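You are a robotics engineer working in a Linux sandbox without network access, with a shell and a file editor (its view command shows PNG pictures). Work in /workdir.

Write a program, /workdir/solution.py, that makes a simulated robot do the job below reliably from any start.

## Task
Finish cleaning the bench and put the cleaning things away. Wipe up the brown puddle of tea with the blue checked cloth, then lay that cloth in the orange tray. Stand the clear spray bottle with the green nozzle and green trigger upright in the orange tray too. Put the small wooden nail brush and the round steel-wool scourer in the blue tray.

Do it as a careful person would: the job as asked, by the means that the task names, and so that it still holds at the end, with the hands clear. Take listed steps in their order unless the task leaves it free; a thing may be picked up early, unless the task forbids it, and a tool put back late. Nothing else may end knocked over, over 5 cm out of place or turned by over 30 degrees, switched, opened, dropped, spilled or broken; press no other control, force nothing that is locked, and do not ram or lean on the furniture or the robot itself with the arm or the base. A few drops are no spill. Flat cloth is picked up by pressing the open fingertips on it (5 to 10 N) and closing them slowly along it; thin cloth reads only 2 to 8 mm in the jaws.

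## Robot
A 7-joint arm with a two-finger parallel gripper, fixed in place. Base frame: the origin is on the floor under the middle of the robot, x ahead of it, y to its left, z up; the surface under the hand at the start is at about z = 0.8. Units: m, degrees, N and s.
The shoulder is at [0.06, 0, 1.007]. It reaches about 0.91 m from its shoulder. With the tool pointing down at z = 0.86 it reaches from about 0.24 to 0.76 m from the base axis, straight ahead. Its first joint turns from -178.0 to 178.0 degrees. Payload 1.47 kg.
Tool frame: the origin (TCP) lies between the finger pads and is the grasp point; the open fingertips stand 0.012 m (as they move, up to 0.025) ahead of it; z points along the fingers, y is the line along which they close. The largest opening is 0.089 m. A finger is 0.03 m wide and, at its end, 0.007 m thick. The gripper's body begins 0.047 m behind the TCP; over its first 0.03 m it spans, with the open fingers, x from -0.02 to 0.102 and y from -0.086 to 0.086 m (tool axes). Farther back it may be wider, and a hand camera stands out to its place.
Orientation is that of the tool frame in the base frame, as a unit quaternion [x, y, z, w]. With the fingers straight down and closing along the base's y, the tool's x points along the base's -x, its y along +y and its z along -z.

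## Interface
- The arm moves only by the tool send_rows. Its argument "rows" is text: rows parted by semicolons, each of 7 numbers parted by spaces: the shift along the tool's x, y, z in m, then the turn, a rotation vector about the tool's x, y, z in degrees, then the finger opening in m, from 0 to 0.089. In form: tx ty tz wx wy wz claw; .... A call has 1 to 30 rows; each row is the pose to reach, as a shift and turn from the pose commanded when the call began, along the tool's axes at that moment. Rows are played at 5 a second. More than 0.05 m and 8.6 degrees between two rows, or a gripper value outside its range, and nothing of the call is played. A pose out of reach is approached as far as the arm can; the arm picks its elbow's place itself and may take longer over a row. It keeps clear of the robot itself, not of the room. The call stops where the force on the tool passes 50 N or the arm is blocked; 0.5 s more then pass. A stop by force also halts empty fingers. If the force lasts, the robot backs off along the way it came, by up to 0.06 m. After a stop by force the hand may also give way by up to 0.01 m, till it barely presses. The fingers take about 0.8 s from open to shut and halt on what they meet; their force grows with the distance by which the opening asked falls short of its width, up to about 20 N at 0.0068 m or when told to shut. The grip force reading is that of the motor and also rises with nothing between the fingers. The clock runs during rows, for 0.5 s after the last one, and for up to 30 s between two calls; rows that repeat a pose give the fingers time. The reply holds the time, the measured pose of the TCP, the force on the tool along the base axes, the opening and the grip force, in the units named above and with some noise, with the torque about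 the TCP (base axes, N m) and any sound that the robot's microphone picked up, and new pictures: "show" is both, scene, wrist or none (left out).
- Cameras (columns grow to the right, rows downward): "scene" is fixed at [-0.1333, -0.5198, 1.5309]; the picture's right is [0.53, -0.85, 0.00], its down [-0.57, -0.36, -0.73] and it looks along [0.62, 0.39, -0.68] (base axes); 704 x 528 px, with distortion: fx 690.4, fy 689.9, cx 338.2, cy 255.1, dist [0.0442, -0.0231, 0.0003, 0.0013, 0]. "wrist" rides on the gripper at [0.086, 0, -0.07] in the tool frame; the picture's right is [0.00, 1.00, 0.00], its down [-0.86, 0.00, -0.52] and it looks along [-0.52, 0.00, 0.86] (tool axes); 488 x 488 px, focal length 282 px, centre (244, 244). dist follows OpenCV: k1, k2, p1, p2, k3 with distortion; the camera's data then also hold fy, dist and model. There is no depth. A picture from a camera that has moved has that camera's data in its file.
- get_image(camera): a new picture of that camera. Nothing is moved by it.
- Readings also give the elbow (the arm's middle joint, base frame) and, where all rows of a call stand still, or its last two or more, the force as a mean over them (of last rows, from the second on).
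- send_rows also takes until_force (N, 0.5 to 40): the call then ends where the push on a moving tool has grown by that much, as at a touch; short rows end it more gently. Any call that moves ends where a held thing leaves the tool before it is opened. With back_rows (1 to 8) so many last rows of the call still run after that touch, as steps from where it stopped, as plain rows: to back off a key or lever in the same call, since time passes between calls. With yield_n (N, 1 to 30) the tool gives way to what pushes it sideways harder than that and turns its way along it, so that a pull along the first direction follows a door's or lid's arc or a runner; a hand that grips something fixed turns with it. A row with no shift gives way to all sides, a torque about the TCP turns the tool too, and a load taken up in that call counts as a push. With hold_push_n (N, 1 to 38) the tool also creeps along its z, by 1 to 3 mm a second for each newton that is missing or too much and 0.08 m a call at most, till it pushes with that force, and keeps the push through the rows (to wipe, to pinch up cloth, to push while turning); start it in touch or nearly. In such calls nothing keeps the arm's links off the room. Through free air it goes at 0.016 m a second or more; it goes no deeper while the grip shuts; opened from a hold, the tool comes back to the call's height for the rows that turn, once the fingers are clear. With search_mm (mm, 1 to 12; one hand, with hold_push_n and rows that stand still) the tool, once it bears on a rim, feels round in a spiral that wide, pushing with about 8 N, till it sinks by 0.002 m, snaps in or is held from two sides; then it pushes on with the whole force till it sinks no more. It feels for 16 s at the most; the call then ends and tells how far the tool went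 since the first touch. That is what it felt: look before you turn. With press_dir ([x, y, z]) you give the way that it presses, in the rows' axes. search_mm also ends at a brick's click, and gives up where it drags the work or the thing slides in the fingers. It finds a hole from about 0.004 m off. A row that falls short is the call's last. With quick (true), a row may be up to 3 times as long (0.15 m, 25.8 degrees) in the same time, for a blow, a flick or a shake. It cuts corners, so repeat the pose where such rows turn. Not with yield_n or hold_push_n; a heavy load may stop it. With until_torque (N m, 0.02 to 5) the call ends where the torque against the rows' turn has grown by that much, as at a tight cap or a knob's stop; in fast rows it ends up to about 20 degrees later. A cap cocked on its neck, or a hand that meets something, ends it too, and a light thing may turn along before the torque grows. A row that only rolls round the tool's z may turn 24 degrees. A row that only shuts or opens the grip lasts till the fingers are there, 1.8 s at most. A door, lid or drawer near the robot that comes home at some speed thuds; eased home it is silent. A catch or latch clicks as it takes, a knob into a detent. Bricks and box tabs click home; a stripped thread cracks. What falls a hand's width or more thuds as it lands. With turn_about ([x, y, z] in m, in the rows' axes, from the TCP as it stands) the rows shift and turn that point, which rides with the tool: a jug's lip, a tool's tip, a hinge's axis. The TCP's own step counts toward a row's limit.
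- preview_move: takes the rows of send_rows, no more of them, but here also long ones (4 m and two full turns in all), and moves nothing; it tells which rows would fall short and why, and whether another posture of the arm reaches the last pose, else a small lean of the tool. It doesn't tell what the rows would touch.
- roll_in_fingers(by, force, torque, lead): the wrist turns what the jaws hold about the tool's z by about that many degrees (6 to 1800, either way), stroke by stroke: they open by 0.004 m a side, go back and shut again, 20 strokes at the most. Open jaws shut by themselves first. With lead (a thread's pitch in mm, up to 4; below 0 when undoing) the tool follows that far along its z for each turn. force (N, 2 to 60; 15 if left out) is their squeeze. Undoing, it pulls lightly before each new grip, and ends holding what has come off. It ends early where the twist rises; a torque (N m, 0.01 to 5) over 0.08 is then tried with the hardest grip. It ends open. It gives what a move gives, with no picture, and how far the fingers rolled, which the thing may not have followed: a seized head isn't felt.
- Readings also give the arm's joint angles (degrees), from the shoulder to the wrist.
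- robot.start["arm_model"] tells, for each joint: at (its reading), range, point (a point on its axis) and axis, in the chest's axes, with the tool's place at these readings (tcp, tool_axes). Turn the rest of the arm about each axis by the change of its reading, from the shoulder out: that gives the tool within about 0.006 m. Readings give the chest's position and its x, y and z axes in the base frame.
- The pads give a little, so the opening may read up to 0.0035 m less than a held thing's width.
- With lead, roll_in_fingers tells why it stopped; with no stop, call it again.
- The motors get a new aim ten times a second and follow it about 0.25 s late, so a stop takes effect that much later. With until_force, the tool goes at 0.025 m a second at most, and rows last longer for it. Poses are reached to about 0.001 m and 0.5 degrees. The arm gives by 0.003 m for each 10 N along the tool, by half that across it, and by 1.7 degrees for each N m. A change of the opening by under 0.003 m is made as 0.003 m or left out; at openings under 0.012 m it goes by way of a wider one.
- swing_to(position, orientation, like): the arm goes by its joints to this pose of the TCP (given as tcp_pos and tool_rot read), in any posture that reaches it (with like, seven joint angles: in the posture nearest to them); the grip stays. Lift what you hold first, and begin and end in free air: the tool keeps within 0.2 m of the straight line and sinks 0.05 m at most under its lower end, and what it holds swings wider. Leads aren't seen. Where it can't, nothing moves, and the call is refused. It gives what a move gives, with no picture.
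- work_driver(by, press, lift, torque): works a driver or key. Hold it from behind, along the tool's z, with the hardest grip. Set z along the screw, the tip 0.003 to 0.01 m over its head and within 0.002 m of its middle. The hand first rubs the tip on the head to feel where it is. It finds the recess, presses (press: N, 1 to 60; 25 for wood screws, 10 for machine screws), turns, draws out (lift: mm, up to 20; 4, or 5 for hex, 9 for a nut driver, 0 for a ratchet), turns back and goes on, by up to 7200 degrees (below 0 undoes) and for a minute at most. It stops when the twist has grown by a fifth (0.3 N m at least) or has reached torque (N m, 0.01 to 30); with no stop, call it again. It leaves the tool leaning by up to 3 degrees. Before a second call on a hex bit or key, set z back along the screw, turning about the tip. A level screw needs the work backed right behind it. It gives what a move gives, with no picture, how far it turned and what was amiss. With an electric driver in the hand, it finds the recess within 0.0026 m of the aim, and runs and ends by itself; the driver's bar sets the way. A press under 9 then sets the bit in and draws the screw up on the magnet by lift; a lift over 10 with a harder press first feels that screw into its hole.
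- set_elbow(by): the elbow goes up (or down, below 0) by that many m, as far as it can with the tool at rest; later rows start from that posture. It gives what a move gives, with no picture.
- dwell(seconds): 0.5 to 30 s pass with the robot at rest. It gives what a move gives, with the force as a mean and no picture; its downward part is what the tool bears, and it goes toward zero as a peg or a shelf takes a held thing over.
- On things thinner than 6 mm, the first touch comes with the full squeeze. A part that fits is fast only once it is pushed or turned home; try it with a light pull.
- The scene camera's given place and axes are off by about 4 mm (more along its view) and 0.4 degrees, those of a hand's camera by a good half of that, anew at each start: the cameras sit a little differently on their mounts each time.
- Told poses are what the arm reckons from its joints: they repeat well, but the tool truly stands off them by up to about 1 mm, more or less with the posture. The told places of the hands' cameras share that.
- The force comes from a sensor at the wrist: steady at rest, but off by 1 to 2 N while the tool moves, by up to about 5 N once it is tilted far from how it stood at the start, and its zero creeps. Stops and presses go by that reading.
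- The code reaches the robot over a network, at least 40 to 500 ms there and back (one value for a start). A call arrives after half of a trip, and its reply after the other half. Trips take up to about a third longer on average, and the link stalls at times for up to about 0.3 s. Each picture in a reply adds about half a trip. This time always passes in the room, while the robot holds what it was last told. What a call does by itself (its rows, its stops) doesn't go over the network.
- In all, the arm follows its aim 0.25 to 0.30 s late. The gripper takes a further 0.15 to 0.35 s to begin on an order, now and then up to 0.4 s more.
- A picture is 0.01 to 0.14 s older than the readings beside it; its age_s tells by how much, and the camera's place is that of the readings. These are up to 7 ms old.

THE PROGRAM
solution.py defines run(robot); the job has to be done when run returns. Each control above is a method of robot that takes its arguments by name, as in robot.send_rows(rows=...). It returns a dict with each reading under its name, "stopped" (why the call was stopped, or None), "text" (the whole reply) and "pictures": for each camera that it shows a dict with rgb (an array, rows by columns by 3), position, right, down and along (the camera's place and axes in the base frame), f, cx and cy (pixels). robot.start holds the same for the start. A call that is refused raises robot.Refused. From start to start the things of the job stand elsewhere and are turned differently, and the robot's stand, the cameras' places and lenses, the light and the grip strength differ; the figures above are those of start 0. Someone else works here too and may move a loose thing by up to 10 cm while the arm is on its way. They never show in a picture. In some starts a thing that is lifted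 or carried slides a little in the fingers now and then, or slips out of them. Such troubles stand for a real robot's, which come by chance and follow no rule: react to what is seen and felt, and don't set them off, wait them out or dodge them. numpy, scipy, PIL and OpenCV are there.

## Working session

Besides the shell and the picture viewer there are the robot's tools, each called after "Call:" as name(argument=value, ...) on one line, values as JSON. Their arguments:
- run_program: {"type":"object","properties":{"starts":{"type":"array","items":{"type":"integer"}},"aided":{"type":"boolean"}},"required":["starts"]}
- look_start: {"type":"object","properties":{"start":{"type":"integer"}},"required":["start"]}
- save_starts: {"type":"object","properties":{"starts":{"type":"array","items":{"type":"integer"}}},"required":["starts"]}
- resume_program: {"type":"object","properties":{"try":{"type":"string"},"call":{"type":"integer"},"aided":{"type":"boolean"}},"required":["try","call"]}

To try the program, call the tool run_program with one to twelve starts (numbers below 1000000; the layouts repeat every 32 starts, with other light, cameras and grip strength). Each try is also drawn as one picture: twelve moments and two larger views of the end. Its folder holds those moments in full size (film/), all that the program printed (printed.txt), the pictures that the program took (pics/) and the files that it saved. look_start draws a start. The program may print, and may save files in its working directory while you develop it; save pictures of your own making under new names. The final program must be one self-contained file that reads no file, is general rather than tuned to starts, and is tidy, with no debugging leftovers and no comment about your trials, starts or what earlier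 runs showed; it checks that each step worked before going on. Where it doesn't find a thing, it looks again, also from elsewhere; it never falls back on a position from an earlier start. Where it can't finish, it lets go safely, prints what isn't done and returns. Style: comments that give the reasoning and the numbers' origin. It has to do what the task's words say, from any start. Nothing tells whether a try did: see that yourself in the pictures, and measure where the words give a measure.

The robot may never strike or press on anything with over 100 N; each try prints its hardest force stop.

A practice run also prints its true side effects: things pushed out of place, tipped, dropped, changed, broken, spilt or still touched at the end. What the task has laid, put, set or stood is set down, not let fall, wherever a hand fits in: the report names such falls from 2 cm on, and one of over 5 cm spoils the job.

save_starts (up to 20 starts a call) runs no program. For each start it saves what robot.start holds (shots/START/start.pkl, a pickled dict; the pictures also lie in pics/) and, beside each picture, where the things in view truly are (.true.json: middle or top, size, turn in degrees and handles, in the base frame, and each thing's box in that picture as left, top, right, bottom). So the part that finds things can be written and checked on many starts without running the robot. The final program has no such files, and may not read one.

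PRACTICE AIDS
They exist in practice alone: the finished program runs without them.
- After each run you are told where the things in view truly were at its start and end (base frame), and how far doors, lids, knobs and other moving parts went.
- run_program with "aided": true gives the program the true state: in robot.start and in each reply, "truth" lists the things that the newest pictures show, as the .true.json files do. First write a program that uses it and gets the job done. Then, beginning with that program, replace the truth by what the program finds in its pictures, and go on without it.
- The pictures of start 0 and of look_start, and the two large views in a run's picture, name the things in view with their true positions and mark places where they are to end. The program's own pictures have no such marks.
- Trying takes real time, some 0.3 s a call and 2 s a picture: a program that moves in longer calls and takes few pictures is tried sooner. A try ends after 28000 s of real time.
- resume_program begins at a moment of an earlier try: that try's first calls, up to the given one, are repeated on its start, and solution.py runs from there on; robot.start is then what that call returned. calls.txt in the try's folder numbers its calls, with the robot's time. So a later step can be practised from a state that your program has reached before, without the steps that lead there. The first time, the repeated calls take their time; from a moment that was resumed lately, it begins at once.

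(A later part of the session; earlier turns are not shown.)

Call:
resume_program(try="011_start9", call=135, aided=true)

```text
start 9: the program ran to its end; ended at 335 s after 37 calls; force stops 1, the hardest at 50 N; side effects: nail brush tipped; picture: runs/016_start9/film.png
truly, at the start (base frame, m): checked cloth middle [0.367, -0.279, 0.803], its own corners [[0.434, -0.341, 0.805], [0.437, -0.337, 0.806], [0.419, -0.339, 0.809], [0.418, -0.334, 0.808]], 26% lying open; tray top [0.346, 0.165, 0.804], turned 42.0 degrees; green-topped spray bottle middle [0.35, -0.46, 0.907], turned -90.0 degrees; nail brush middle [0.517, -0.3, 0.817], turned -84.0 degrees; steel scourer middle [0.709, -0.435, 0.817], turned -7.0 degrees; green nozzle middle [0.35, -0.406, 1.064], turned to 0.0 degrees (shut 0.0, open 90.0); spray head middle [0.35, -0.458, 0.941], turned -90.0 degrees; green trigger middle [0.35, -0.405, 1.028], turned to -0.0 degrees (shut 0.0, open 30.0)
truly, at the end (base frame, m): checked cloth middle [0.351, 0.088, 0.818], its own corners [[0.298, 0.053, 0.805], [0.302, 0.049, 0.805], [0.308, 0.035, 0.822], [0.312, 0.04, 0.825]], 11% lying open; tray top [0.346, 0.165, 0.804], turned 42.0 degrees; green-topped spray bottle middle [0.28, 0.159, 0.911], turned 14.0 degrees; nail brush middle [0.58, -0.233, 0.817], turned -97.0 degrees; tray top [0.76, -0.04, 0.804], turned -90.0 degrees; steel scourer middle [0.709, -0.435, 0.817], turned -7.0 degrees; sponge middle [0.69, -0.26, 0.816]; plastic tray middle [0.76, -0.04, 0.826], turned -90.0 degrees; kitchen cleaner middle [0.83, -0.37, 0.935], turned -70.0 degrees; kitchen cleaner trigger middle [0.817, -0.336, 1.025], turned to -0.0 degrees (shut 0.0, open 20.0); blue-topped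 spray bottle middle [0.771, 0.019, 0.911], turned -97.0 degrees; soap dispenser middle [0.91, -0.26, 0.868], turned -90.0 degrees; spray head middle [0.771, 0.022, 0.945], turned -97.0 degrees; scrubbing brush middle [0.707, -0.57, 0.842], turned -10.0 degrees; soap dispenser pump middle [0.91, -0.25, 0.958], slid to -0.0 (shut 0.0, open 0.013); blue trigger middle [0.778, 0.074, 1.032], turned to -0.0 degrees (shut 0.0, open 30.0)
truly, parts that move: green nozzle turns from 0 (shut) to 90 (open) degrees: 0 at the start, 0 to 0 on the way, 0 at the end; green trigger turns from 0 (shut) to 30 (open) degrees: -0 at the start, -0 to -0 on the way, -0 at the end; kitchen cleaner trigger turns from 0 (shut) to 20 (open) degrees: -0 at the start, -0 to -0 on the way, -0 at the end; soap dispenser pump slides from 0 (shut) to 13 (open) mm: -0 at the start, -0 to -0 on the way, -0 at the end; blue trigger turns from 0 (shut) to 30 (open) degrees: -0 at the start, -0 to -0 on the way, -0 at the end; blue nozzle turns from 0 (shut) to 90 (open) degrees: 0 at the start, 0 to 0 on the way, 0 at the end
start [0.588, -0.302, 0.817] -98.0 180 [0.5018, -0.2554, 1.2199] [-0.2, -0.5, 0.1]
over [0.588, -0.302, 0.817] -98.0 180 [0.5886, -0.3007, 0.92] [-0.2, -0.1, 0.2]
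A 0.020 [0.579, -0.233, 0.817] -97.0 180 [0.6009, -0.3045, 0.8546] [-0.3, 0.1, 0.0]
A 0.030 [0.579, -0.233, 0.817] -97.0 180 [0.5929, -0.302, 0.8535] [-0.1, -0.1, 0.1]
A 0.045 [0.579, -0.233, 0.817] -97.0 180 [0.5766, -0.3005, 0.8547] [-0.4, 0.0, 0.2]
start [0.579, -0.233, 0.817] -97.0 180 [0.5764, -0.3004, 0.9049] [-0.2, 0.0, 0.1]
over [0.579, -0.233, 0.817] -97.0 180 [0.5795, -0.2325, 0.9195] [-0.3, -0.1, 0.0]
touch [0.58, -0.234, 0.817] -97.0 180 [0.5655, -0.2318, 0.8587] [-0.1, -0.2, 0.7]
B 0 [0.58, -0.233, 0.817] -97.0 180 [0.5611, -0.2312, 0.859] [-0.5, 0.1, 0.1]
B 1 [0.58, -0.233, 0.817] -97.0 180 [0.5531, -0.2307, 0.8537] [-0.3, 0.0, 0.2]
B 2 [0.58, -0.233, 0.817] -97.0 180 [0.5454, -0.2293, 0.849] [-0.2, -0.1, -0.1]
B 3 [0.58, -0.233, 0.817] -97.0 180 [0.5373, -0.2289, 0.8442] [-0.6, -0.2, 0.1]
B 4 [0.58, -0.233, 0.817] -97.0 180 [0.5299, -0.2279, 0.8381] [-0.3, -0.1, 0.1]
end [0.58, -0.233, 0.817] -97.0 180 [0.53, -0.2273, 0.8883] [-0.3, 0.1, 0.0]
```

```bash
cd /workdir; sed -n 1,32p runs/016_start9/log.txt | grep -v image | cut -c1-250
```

```text
1 send_rows 8  t 283.6 p [0.513, -0.2783, 1.1949] F [-0.3, 0.2, 0.2] gap 0.0592 q [-16, 10, -13, 69, -7, 94, 53]  
2 swing_to   t 285.8 p [0.5018, -0.2552, 1.2198] F [-0.1, -0.5, -0.2] gap 0.0592 q [-30, -14, 0, 101, 0, 62, 0]  
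3 send_rows 2  t 287.7 p [0.5018, -0.2554, 1.2199] F [-0.2, -0.5, 0.1] gap 0.0888 q [-30, -14, 0, 101, 0, 62, 0]  
6 send_rows 18  t 293.5 p [0.5886, -0.3007, 0.92] F [-0.2, -0.1, 0.2] gap 0.0 q [-30, 29, 1, 85, 0, 66, 68]  
7 dwell  {'seconds': 2} t 296.4 p [0.5885, -0.3005, 0.92] F [-0.2, -0.2, 0.2] gap 0.0 q [-30, 29, 1, 85, 0, 66, 68]  
9 send_rows 3  t 298.6 p [0.6224, -0.3063, 0.8839] F [-0.2, 0.0, -0.2] gap 0.0 q [-29, 38, 1, 78, 0, 65, 70]  
10 send_rows 6 {'until_force': 4} t 300.8 p [0.6219, -0.3061, 0.8539] F [-0.3, 0.0, 0.2] gap 0.0 q [-31, 40, 3, 80, -2, 61, 70]  
11 send_rows 5 {'until_force': 4} t 302.8 p [0.6009, -0.3045, 0.8546] F [-0.3, 0.1, 0.0] gap 0.0 q [-31, 35, 2, 86, -2, 58, 70]  
13 send_rows 2 {'until_force': 4} t 304.7 p [0.5929, -0.302, 0.8535] F [-0.1, -0.1, 0.1] gap 0.0 q [-32, 34, 3, 89, -1, 57, 69]  
15 send_rows 4 {'until_force': 4} t 307.1 p [0.5766, -0.3005, 0.8547] F [-0.4, 0.0, 0.2] gap 0.0 q [-32, 31, 2, 93, -2, 56, 69]  
17 send_rows 3  t 309.2 p [0.5764, -0.3004, 0.9049] F [-0.2, 0.0, 0.1] gap 0.0 q [-32, 28, 2, 90, -1, 63, 68]  
19 send_rows 3  t 311.4 p [0.5795, -0.2325, 0.9195] F [-0.3, -0.1, 0.0] gap 0.0 q [-27, 21, 3, 98, -2, 61, 74]  
20 dwell  {'seconds': 2} t 314.4 p [0.5795, -0.2328, 0.9193] F [-0.3, 0.0, 0.0] gap 0.0 q [-27, 21, 3, 98, -2, 61, 74]  
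22 send_rows 3  t 316.5 p [0.5647, -0.2315, 0.8794] F [-0.2, 0.0, 0.2] gap 0.0 q [-27, 21, 3, 104, -1, 55, 73]  
23 send_rows 6 {'until_force': 2} t 318.7 p [0.5655, -0.2318, 0.8587] F [-0.1, -0.2, 0.7] gap 0.0 q [-27, 23, 2, 105, -1, 52, 73] STOP stopped in row 6: the force on the tool changed by as much as was asked; the commanded pose now lies on the row's l
25 send_rows 4 {'hold_push_n': 3} t 321.1 p [0.5655, -0.2318, 0.8587] F [-1.4, 0.5, 3.4] gap 0.0 q [-27, 23, 2, 105, -1, 52, 73]  
26 send_rows 4 {'hold_push_n': 3} t 322.8 p [0.5611, -0.2312, 0.859] F [-0.5, 0.1, 0.1] gap 0.0 q [-27, 22, 2, 107, -1, 51, 73] STOP stopped in row 4: the force on the tool passed its limit at 50 N (the readings are from after the stop); the commande
28 send_rows 4 {'hold_push_n': 3} t 325.2 p [0.5531, -0.2307, 0.8537] F [-0.3, 0.0, 0.2] gap 0.0 q [-27, 21, 2, 109, -1, 50, 72]  
30 send_rows 4 {'hold_push_n': 3} t 327.5 p [0.5454, -0.2293, 0.849] F [-0.2, -0.1, -0.1] gap 0.0 q [-27, 20, 2, 111, -1, 48, 72]  
32 send_rows 4 {'hold_push_n': 3} t 329.9 p [0.5373, -0.2289, 0.8442] F [-0.6, -0.2, 0.1] gap 0.0 q [-28, 20, 2, 113, -1, 47, 72]  
```

```bash
cd /workdir; ls; ls src dev; wc -l src/*; cat dev/build.sh
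```

```text
dev
pics
runs
shots
solution.py
src
src_v1
start0
view
dev:
base.py
botview.py
build.sh
crop.py
e1.py
e2.py
e3.py
e4.py
e5.py
ed.py
handview.py
hook.py
kin.py
lg.sh
mk.sh
mont.py
moved.py
pv.py
resume.py
see.py
stat1.py
stat2.py
t1.py
t2.py
t3.py
t4.py
t5.py
t6.py
t7.py
tab.py
wrap.py
x_resume.py

src:
a_head.py
b_see.py
c_room.py
d_move.py
e_plan.py
f_job.py
g_job.py
  117 src/a_head.py
  253 src/b_see.py
   91 src/c_room.py
  244 src/d_move.py
  101 src/e_plan.py
  192 src/f_job.py
  431 src/g_job.py
 1429 total
#!/bin/bash
cd /workdir
cat src/a_head.py src/b_see.py src/c_room.py src/d_move.py src/e_plan.py src/f_job.py src/g_job.py > dev/see.py
if [ "$1" = final ]; then cp dev/see.py solution.py; else cat dev/see.py dev/hook.py $1 dev/wrap.py > solution.py; fi
python -c "import solution"
```

```bash
cd /workdir; cat src/a_head.py src/b_see.py
```

```text
"""Wipe up the tea, then put the cloth, the spray bottle, the nail brush and the scourer in their trays.

Everything is found with the wrist camera, which is the better calibrated of the two and can be
taken to wherever it sees well.  The file has four parts: seeing (colour maps, and outlines of known
size fitted to them), the room (what the arm must keep clear of), moving (a model of the arm that
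tries out poses and paths before they are sent) and the job itself.
Lengths are in m, forces in N and angles in degrees, all in the base frame unless said otherwise.
"""
import contextlib
import math
from dataclasses import dataclass, replace

import cv2
import numpy as np
from scipy import ndimage, spatial
from scipy.spatial.transform import Rotation

UP = np.array([0.0, 0.0, 1.0])
SHOULDER = np.array([0.06, 0.0])     # from the robot's data
BENCH = 0.8                          # from the robot's data; every set-down is ended by touch
OPEN = 0.089                         # largest opening of the jaws

# The things' measured sizes.
TRAY_OUTER = np.array([0.135, 0.113])      # half length and half width, at the rim
TRAY_INNER = np.array([0.115, 0.093])      # the same at the floor
TRAY_FLOOR = BENCH + 0.004
TRAY_RIM = BENCH + 0.053
BRUSH_SIZE = np.array([0.095, 0.036, 0.034])
SCOURER_RADIUS, SCOURER_HEIGHT = 0.037, 0.035
BOTTLE_RADIUS = 0.04


class Mishap(Exception):
    """Something did not go as planned; the step is begun again from a fresh look."""


class Lost(Mishap):
    """A thing was not seen from anywhere."""


@dataclass
class Thing:
    """Where something stands: its middle, its turn, and how well the pictures bear that out."""
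    xy: np.ndarray
    yaw: float = 0.0
    score: float = 1.0
    fallen: bool = False
    patch: np.ndarray = None      # the points that a flat thing covers

    def place(self, local, z=0.0):
        """Points given in the thing's own axes, in the base frame."""
        return np.asarray(local) @ spin(self.yaw).T + [*self.xy, z]

    def local(self, points):
        """The x and y of base-frame points in the thing's own axes."""
        return (np.asarray(points)[..., :2] - self.xy) @ spin(self.yaw)[:2, :2]


def spin(yaw):
    """Rotation matrices about the vertical."""
    return Rotation.from_rotvec(np.multiply.outer(yaw, UP), degrees=True).as_matrix()


def ramp(x, low, high):
    """A soft threshold: 0 below low, 1 above high."""
    return np.clip((x - low) / (high - low), 0.0, 1.0)


def norm(v):
    return np.linalg.norm(v, axis=-1)


def wrap(angle, period=360.0):
    return (angle + period / 2) % period - period / 2


def azimuth(xy):
    """The direction of a place as seen from the shoulder."""
    offset = np.asarray(xy)[..., :2] - SHOULDER
    return np.degrees(np.arctan2(offset[..., 1], offset[..., 0]))


def radius(xy):
    return norm(np.asarray(xy)[..., :2] - SHOULDER)


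def polar(direction, distance, z):
    return np.array([*SHOULDER, z]) + distance * spin(direction)[:, 0]


def box_distance(xy, half):
    """Signed distance from a rectangle round the origin: below zero inside."""
    beyond = np.abs(xy) - half
    return norm(np.maximum(beyond, 0.0)) + np.minimum(beyond.max(-1), 0.0)


def grid(centre, half, step, z=0.0):
    """A level square of points, indexed [x, y]."""
    ticks = np.arange(-round(half / step), round(half / step) + 1) * step
    x, y = np.meshgrid(centre[0] + ticks, centre[1] + ticks, indexing="ij")
    return np.stack([x, y, np.full_like(x, z)], -1).astype(np.float32)


def circle(size, z, count):
    return [(size * math.cos(a), size * math.sin(a), z) for a in np.arange(count) * 2 * math.pi / count]


def ball_points(balls, margin):
    """Points on the surface of balls (x, y, z, radius), grown by a margin."""
    ways = circle(1.0, 0.0, 8) + circle(0.7, 0.7, 4) + circle(0.7, -0.7, 4)
    return np.concatenate([balls[:, :3] + (balls[:, 3:] + margin) * way for way in ways])


def fingertip(gap):
    """How far the fingertips stand ahead of the TCP: the fingers swing forward as they close."""
    return float(np.interp(gap, [0.0, 0.03, 0.055, 0.075, OPEN], [0.025, 0.025, 0.022, 0.017, 0.012]))


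# ---------------------------------------------------------------------------------------- seeing

class View:
    """One wrist picture, as maps (0 to 1) of how much each pixel looks like each material."""

    def __init__(self, picture, tcp, tool, gap, load=None):
        self.eye = np.array(picture["position"], np.float32)
        self.axes = np.array([picture["right"], picture["down"], picture["along"]], np.float32)
        self.focal = np.array([picture["f"], picture.get("fy", picture["f"])], np.float32)
        self.centre = np.array([picture["cx"], picture["cy"]], np.float32)
        self.radial = picture.get("dist", (0.0, 0.0))[:2]
        rgb = np.asarray(picture["rgb"], np.float32)
        self.hidden = self._hand_mask(rgb.shape[:2], tcp, tool, gap, load)
        self.maps = self._materials(rgb)
        for image in self.maps.values():
            image[self.hidden] = np.nan

    def project(self, points):
        """Pixel places of points; those behind the camera come out far off the picture."""
        seen = (np.asarray(points, np.float32) - self.eye) @ self.axes.T
        flat = np.clip(seen[..., :2] / np.maximum(seen[..., 2:], 1e-3), -2.0, 2.0)
        flat[seen[..., 2] < 1e-3] = 2.0
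        square = (flat ** 2).sum(-1, keepdims=True)
        flat *= 1 + self.radial[0] * square + self.radial[1] * square ** 2
        return flat * self.focal + self.centre

    def sample(self, image, points):
        """A map's values at points (a 2-D array of them); NaN where the picture does not show them."""
        return cv2.remap(image, self.project(points), None, cv2.INTER_LINEAR,
                         borderMode=cv2.BORDER_CONSTANT, borderValue=math.nan)

    def cover(self, mask, points):
        """Fill the outline of some points in a mask."""
        cv2.fillConvexPoly(mask, cv2.convexHull(self.project(points).astype(np.int32)), 1)

    def _hand_mask(self, shape, tcp, tool, gap, load):
        """The pixels that the hand and its load cover, with room for the mount's error."""
        mask = np.zeros(shape, np.uint8)
        parts = [] if load is None else [ball_points(load.balls, 0.01)]
        tip = fingertip(gap)
        for side in (-1, 1):
            inner = gap / 2 - 0.003
            finger = [(x, side * (inner + y), tip + z) for x in (-0.018, 0.018)
                      for y, z in ((0, 0.003), (0.012, 0.003), (0.021, -0.01), (0.023, -0.056), (0, -0.056))]
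            link = [(x, side * y, z) for x in (-0.013, 0.013)
                    for y, z in ((inner, tip - 0.036), (inner + 0.024, tip - 0.036),
                                 (0.053 + 0.4 * gap, -0.037 - 0.2 * gap), (0.03, -0.065))]
            parts += [finger, link]
        for part in parts:
            self.cover(mask, np.array(part) @ tool.T + tcp)
        mask[round(0.905 * shape[0]):] = 1        # the gripper's body fills the lowest rows
        return mask > 0

    def _materials(self, rgb):
        """Colours are taken as log ratios to the grey bench in the same picture.

        That cancels exposure and colour cast.  Each threshold lies between the values measured on
        the material (red, blue, light; given beside it) and those of its nearest look-alike.
        """
        log = np.log(cv2.GaussianBlur(rgb, (0, 0), 0.8) + 8)
        red, blue, light = log[..., 0] - log[..., 1], log[..., 2] - log[..., 1], log[..., 1]
        grey = (np.hypot(red, blue) < 0.25) & (light > math.log(60)) & ~self.hidden
        if grey.sum() < 2000:
            grey = ~self.hidden
        red, blue, light = (channel - np.median(channel[grey]) for channel in (red, blue, light))
        chroma = np.hypot(red, blue)
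        neutral = 1 - ramp(chroma, 0.12, 0.22)
        speckle = cv2.GaussianBlur(np.abs(light - cv2.GaussianBlur(light, (0, 0), 2.5)), (0, 0), 3)
        maps = {
            # orange tray: 0.6 to 0.8, -0.2 to -0.4, any; red cloth: 0.45, -0.03, -0.5
            "orange": ramp(red, 0.28, 0.45) * ramp(-blue, 0.06, 0.14) * (1 - ramp(-blue, 0.6, 0.8)),
            # blue plastic: -0.5, 0.6 to 0.8, -0.5
            "blue": ramp(blue, 0.25, 0.5),
            # blue checks: -0.06, 0.15 to 0.45, -0.4
            "checks": ramp(blue, 0.07, 0.15) * (1 - ramp(blue, 0.48, 0.58)) * (1 - ramp(-red, 0.3, 0.42)),
            # tea: 0.07, -0.19, -0.26
            "tea": (ramp(-blue, 0.07, 0.12) * (1 - ramp(-blue, 0.33, 0.42)) * ramp(red, -0.05, 0.0)
                    * (1 - ramp(red, 0.13, 0.18)) * ramp(-light, 0.0, 0.1)),
            # wood: 0.22, -0.28, 0; the big yellow brush: 0.15, -0.65
            "wood": (ramp(red, 0.1, 0.16) * (1 - ramp(red, 0.33, 0.42))
                     * ramp(-blue, 0.15, 0.22) * (1 - ramp(-blue, 0.42, 0.52))),
            # the nail brush's bristles, with wood showing between them: 0.08 to 0.19, -0.06 to -0.17, -0.44
            "bristles": (ramp(red, 0.03, 0.07) * (1 - ramp(red, 0.25, 0.33)) * ramp(-blue, 0.0, 0.04)
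                         * (1 - ramp(-blue, 0.19, 0.24)) * ramp(-light, 0.1, 0.25)),
            # steel wool: 0, 0, -0.6, and speckled, which shadows are not
            "steel": (cv2.GaussianBlur(neutral, (0, 0), 1.5) * ramp(speckle, 0.03, 0.06)
                      * ramp(-cv2.GaussianBlur(light, (0, 0), 2), 0.15, 0.35)),
            # trigger and nozzle: -0.85 to -1.2 in both; the sponge's top: -0.5, -0.3
            "green": ramp(-red, 0.3, 0.65) * ramp(-blue, 0.3, 0.65),
            # spray heads: 0, 0.05, 0.35 to 0.5
            "white": neutral * ramp(light, 0.15, 0.3),
            # anything that is neither bench nor a shadow on it
            "other": np.maximum(ramp(chroma, 0.12, 0.2), ramp(light, 0.16, 0.26)),
        }
        maps["brush"] = np.minimum(maps["wood"] + maps["bristles"], 1.0)
        # in the orange tray, whatever is neither orange nor glare is cloth
        maps["fabric"] = (1 - maps["orange"]) * (1 - ramp(cv2.GaussianBlur(light, (0, 0), 2), -0.22, -0.02))
        maps["tea"][light > 0.25] = np.nan       # a lamp's glare hides what is under it
        return {name: image.astype(np.float32) for name, image in maps.items()}


def fuse(views, material, points, unseen=0.0):
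    """The mean of a material's map over all views that show each point."""
    samples = np.array([view.sample(view.maps[material], points) for view in views])
    count = np.isfinite(samples).sum(0)
    return np.where(count > 0, np.nansum(samples, 0) / np.maximum(count, 1), unseen).astype(np.float32)


def within_reach(points):
    """Between the robot's own column and the farthest that the fingers get at the bench's height."""
    return (radius(points) > 0.19) & (radius(points) < 0.9)


class Outline:
    """A thing's known shape: points that should show a material, and points beside them that should not.

    Each part is (material, weight, points on, points off), in the thing's own axes with z in the base
    frame.  The score is the weighted mean on less the mean off: 1 for a perfect fit, 0 for none.
    """

    def __init__(self, parts, period, least, fallen=False):
        self.period = period      # the turn that repeats the shape
        self.least = least        # the score to pass: midway between the thing's and its best look-alike's
        self.fallen = fallen
        self.parts = [(material, np.array([*on, *off], float),
                       weight * np.array([1 / len(on)] * len(on) + [-1 / len(off)] * len(off)))
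                      for material, weight, on, off in parts]
        self.extent = max(norm(points[:, :2]).max() for _, points, _ in self.parts)

    def find(self, views, centre=SHOULDER, half=1.0, allowed=within_reach):
        """The best fit within a square, or None where nothing fits well enough."""
        return self.confirm(views, self._search(views, centre, half, allowed))

    def _search(self, views, centre, half, allowed):
        """Try every place, 5 mm apart, and turns that move the farthest point by 12 mm."""
        step = 0.005
        border = math.ceil(self.extent / step) + 1
        places = grid(centre, half, step)
        wide = grid(centre, (len(places) // 2 + border) * step, step)
        layers = {}
        for material, points, _ in self.parts:
            for z in set(points[:, 2]):
                layers[material, z] = fuse(views, material, wide + np.float32(z) * UP.astype(np.float32))
        barred = -9.0 * ~allowed(places)
        best = Thing(np.array(centre), 0.0, -math.inf)
        for yaw in np.arange(0.0, self.period, math.degrees(0.012 / self.extent)):
            score = barred.astype(np.float32)
            for material, points, weights in self.parts:
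                shifts = np.round((points @ spin(yaw).T)[:, :2] / step).astype(int) + border
                for (i, j), z, weight in zip(shifts, points[:, 2], weights):
                    score += np.float32(weight) * layers[material, z][i:i + len(score), j:j + len(score)]
            peak = np.unravel_index(score.argmax(), score.shape)
            if score[peak] > best.score:
                best = Thing(places[peak][:2].astype(float), yaw, score[peak])
        return best

    def confirm(self, views, thing):
        """The best fit within about 0.015 m of an expected one, or None where nothing fits there.

        It goes to the weighted middle of the score's peak, which is flat where the points have slack.
        """
        pose = np.array([*thing.xy, thing.yaw])
        ticks = np.linspace(-1, 1, 9)
        offsets = np.stack(np.meshgrid(ticks, ticks, ticks), -1).reshape(-1, 3)
        for span in (0.008, 0.006, 0.005):
            poses = pose + offsets * [span, span, math.degrees(span / self.extent)]
            score = 0.0
            for material, points, weights in self.parts:
                placed = points @ spin(poses[:, 2]).transpose(0, 2, 1) + poses[:, None] * [1, 1, 0]
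                score = score + fuse(views, material, placed) @ weights
            pose = np.average(poses, 0, np.exp((score - score.max()) / 0.02))
        if score.max() < self.least:
            return None
        return Thing(pose[:2], wrap(pose[2], self.period), float(score.max()), self.fallen)


def rectangle(half, z, count, short=0.0):
    """Points along the four sides of a rectangle, ending short of its corners."""
    along = np.linspace(-1, 1, count)
    return ([(t * (half[0] - short), side * half[1], z) for t in along for side in (-1, 1)]
            + [(side * half[0], t * (half[1] - short), z) for t in along for side in (-1, 1)])


def strips(ys, half, z, count=5):
    """Points along some lines that run with the x axis."""
    return [(x, y, z) for x in np.linspace(-half, half, count) for y in ys]


def tray_outline(material):
    """The rim's outer edge, which is the tray's outline from above because its walls slope in."""
    on = rectangle(TRAY_OUTER - 0.005, TRAY_RIM, 9, 0.02) + rectangle(TRAY_OUTER - 0.014, TRAY_RIM, 4, 0.02)
    return Outline([(material, 1.0, on, rectangle(TRAY_OUTER + 0.005, TRAY_RIM, 9, 0.03))], 180.0, 0.45)


def bottle_outline(material, foot, least):
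    """A clear spray bottle is known by its top alone.  Its x runs from its axis toward the nozzle."""
    def beside(points, y):
        return [(x, side * y, z) for x, _, z in points for side in (-1, 1)]

    nozzle, head = foot + 0.264, foot + 0.262
    coloured = [(0.051, 0, nozzle), (0.059, 0, nozzle), (0.062, 0, foot + 0.222),
                (0.072, 0, foot + 0.215), (0.084, 0, foot + 0.207)]
    collar = [(0, side * 0.015, foot + 0.207) for side in (-1, 1)]
    white = [(x, y, head) for x in (-0.025, -0.01, 0.01, 0.025, 0.038) for y in (-0.004, 0.004)]
    not_coloured = beside(coloured[2:], 0.014) + beside(collar, 0.027) + [(0.104, 0, foot + 0.207), (0.03, 0, head)]
    not_white = beside(white[::2], 0.019) + [(0.055, 0, nozzle), (-0.052, 0, head)]
    return Outline([(material, 0.6, coloured + collar, not_coloured), ("white", 0.4, white, not_white)],
                   360.0, least)


ORANGE_TRAY = tray_outline("orange")
BLUE_TRAY = tray_outline("blue")
GREEN_BOTTLE = bottle_outline("green", BENCH, 0.55)
# From right above, the head hides the trigger and lies grey in the hand's shadow: nozzle and collar remain.
GREEN_TOP = Outline([("green", 0.6, [(x, y, BENCH + 0.268) for x in (0.05, 0.056) for y in (-0.004, 0.004)],
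                      [(0.054, y, BENCH + 0.266) for y in (-0.012, 0.012)] + [(0.04, y, BENCH + 0.27) for y in (-0.003, 0.003)]),
                     ("green", 0.4, [(x, y, BENCH + 0.212) for x in (-0.004, 0.004) for y in (-0.017, 0.017)],
                      [(0, y, BENCH + 0.212) for y in (-0.024, 0.024)])], 360.0, 0.45)
BLUE_BOTTLE = bottle_outline("blue", TRAY_FLOOR, 0.2)      # blue before blue: a weaker contrast
# The brush's wooden back is its upper 0.02 m; the scourer is widest half way up.
BRUSH = Outline([("wood", 1.0, rectangle((0.041, 0.012), BENCH + 0.026, 5, 0.004)
                  + strips((-0.004, 0.004), 0.028, BENCH + 0.03),
                  rectangle((0.055, 0.026), BENCH + 0.026, 5, 0.012))], 180.0, 0.75)
# On its side, the brush shows the edge of its back, and toward its own +y the bristles.
BRUSH_SIDE = Outline([("wood", 0.8, strips((-0.012, -0.002), 0.04, BENCH + 0.03),
                       strips((-0.024, 0.01), 0.035, BENCH + 0.03) + strips((-0.012, -0.002), 0.056, BENCH + 0.03, 2)),
                      ("steel", 0.2, strips((0.009, 0.013), 0.034, BENCH + 0.028),
                       strips((-0.023, -0.027), 0.034, BENCH + 0.028))], 360.0, 0.75, fallen=True)
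BRUSH_UPTURNED = Outline([("brush", 0.6, rectangle((0.041, 0.012), BENCH + 0.02, 5, 0.004),
                           rectangle((0.056, 0.028), BENCH + 0.02, 5, 0.012)),
                          ("bristles", 0.4, strips((-0.005, 0.005), 0.028, BENCH + 0.026),
                           strips((-0.03, 0.03), 0.028, BENCH + 0.02))], 180.0, 0.8, fallen=True)
# From afar, the scourer's frayed edge takes on the colour of what it lies on.
SCOURER = Outline([("steel", 1.0, circle(0.024, BENCH + 0.02, 16), circle(0.046, BENCH + 0.02, 16))], 1.0, 0.76)
SCOURER_NEAR = Outline([("steel", 1.0, circle(0.03, BENCH + 0.02, 16) + circle(0.016, BENCH + 0.02, 8),
                         circle(0.047, BENCH + 0.02, 16))], 1.0, 0.45)


def disc(width):
    return cv2.getStructuringElement(cv2.MORPH_ELLIPSE, (width, width))


def patches(views, material, z, centre, half, step, level, smallest):
    """The connected patches of a material on a level, as arrays of points, the largest first.

    Anything narrower than `smallest` is dropped: the edges of other colours blend into thin false lines.
    """
    points = grid(centre, half, step, z)
    found = cv2.GaussianBlur(fuse(views, material, points), (0, 0), smallest / step / 4) > level
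    found = ndimage.binary_opening(found, disc(round(smallest / step) | 1))
    labels, count = ndimage.label(ndimage.binary_fill_holes(found))
    return sorted((points[labels == k + 1][:, :2].astype(float) for k in range(count)), key=len, reverse=True)
```

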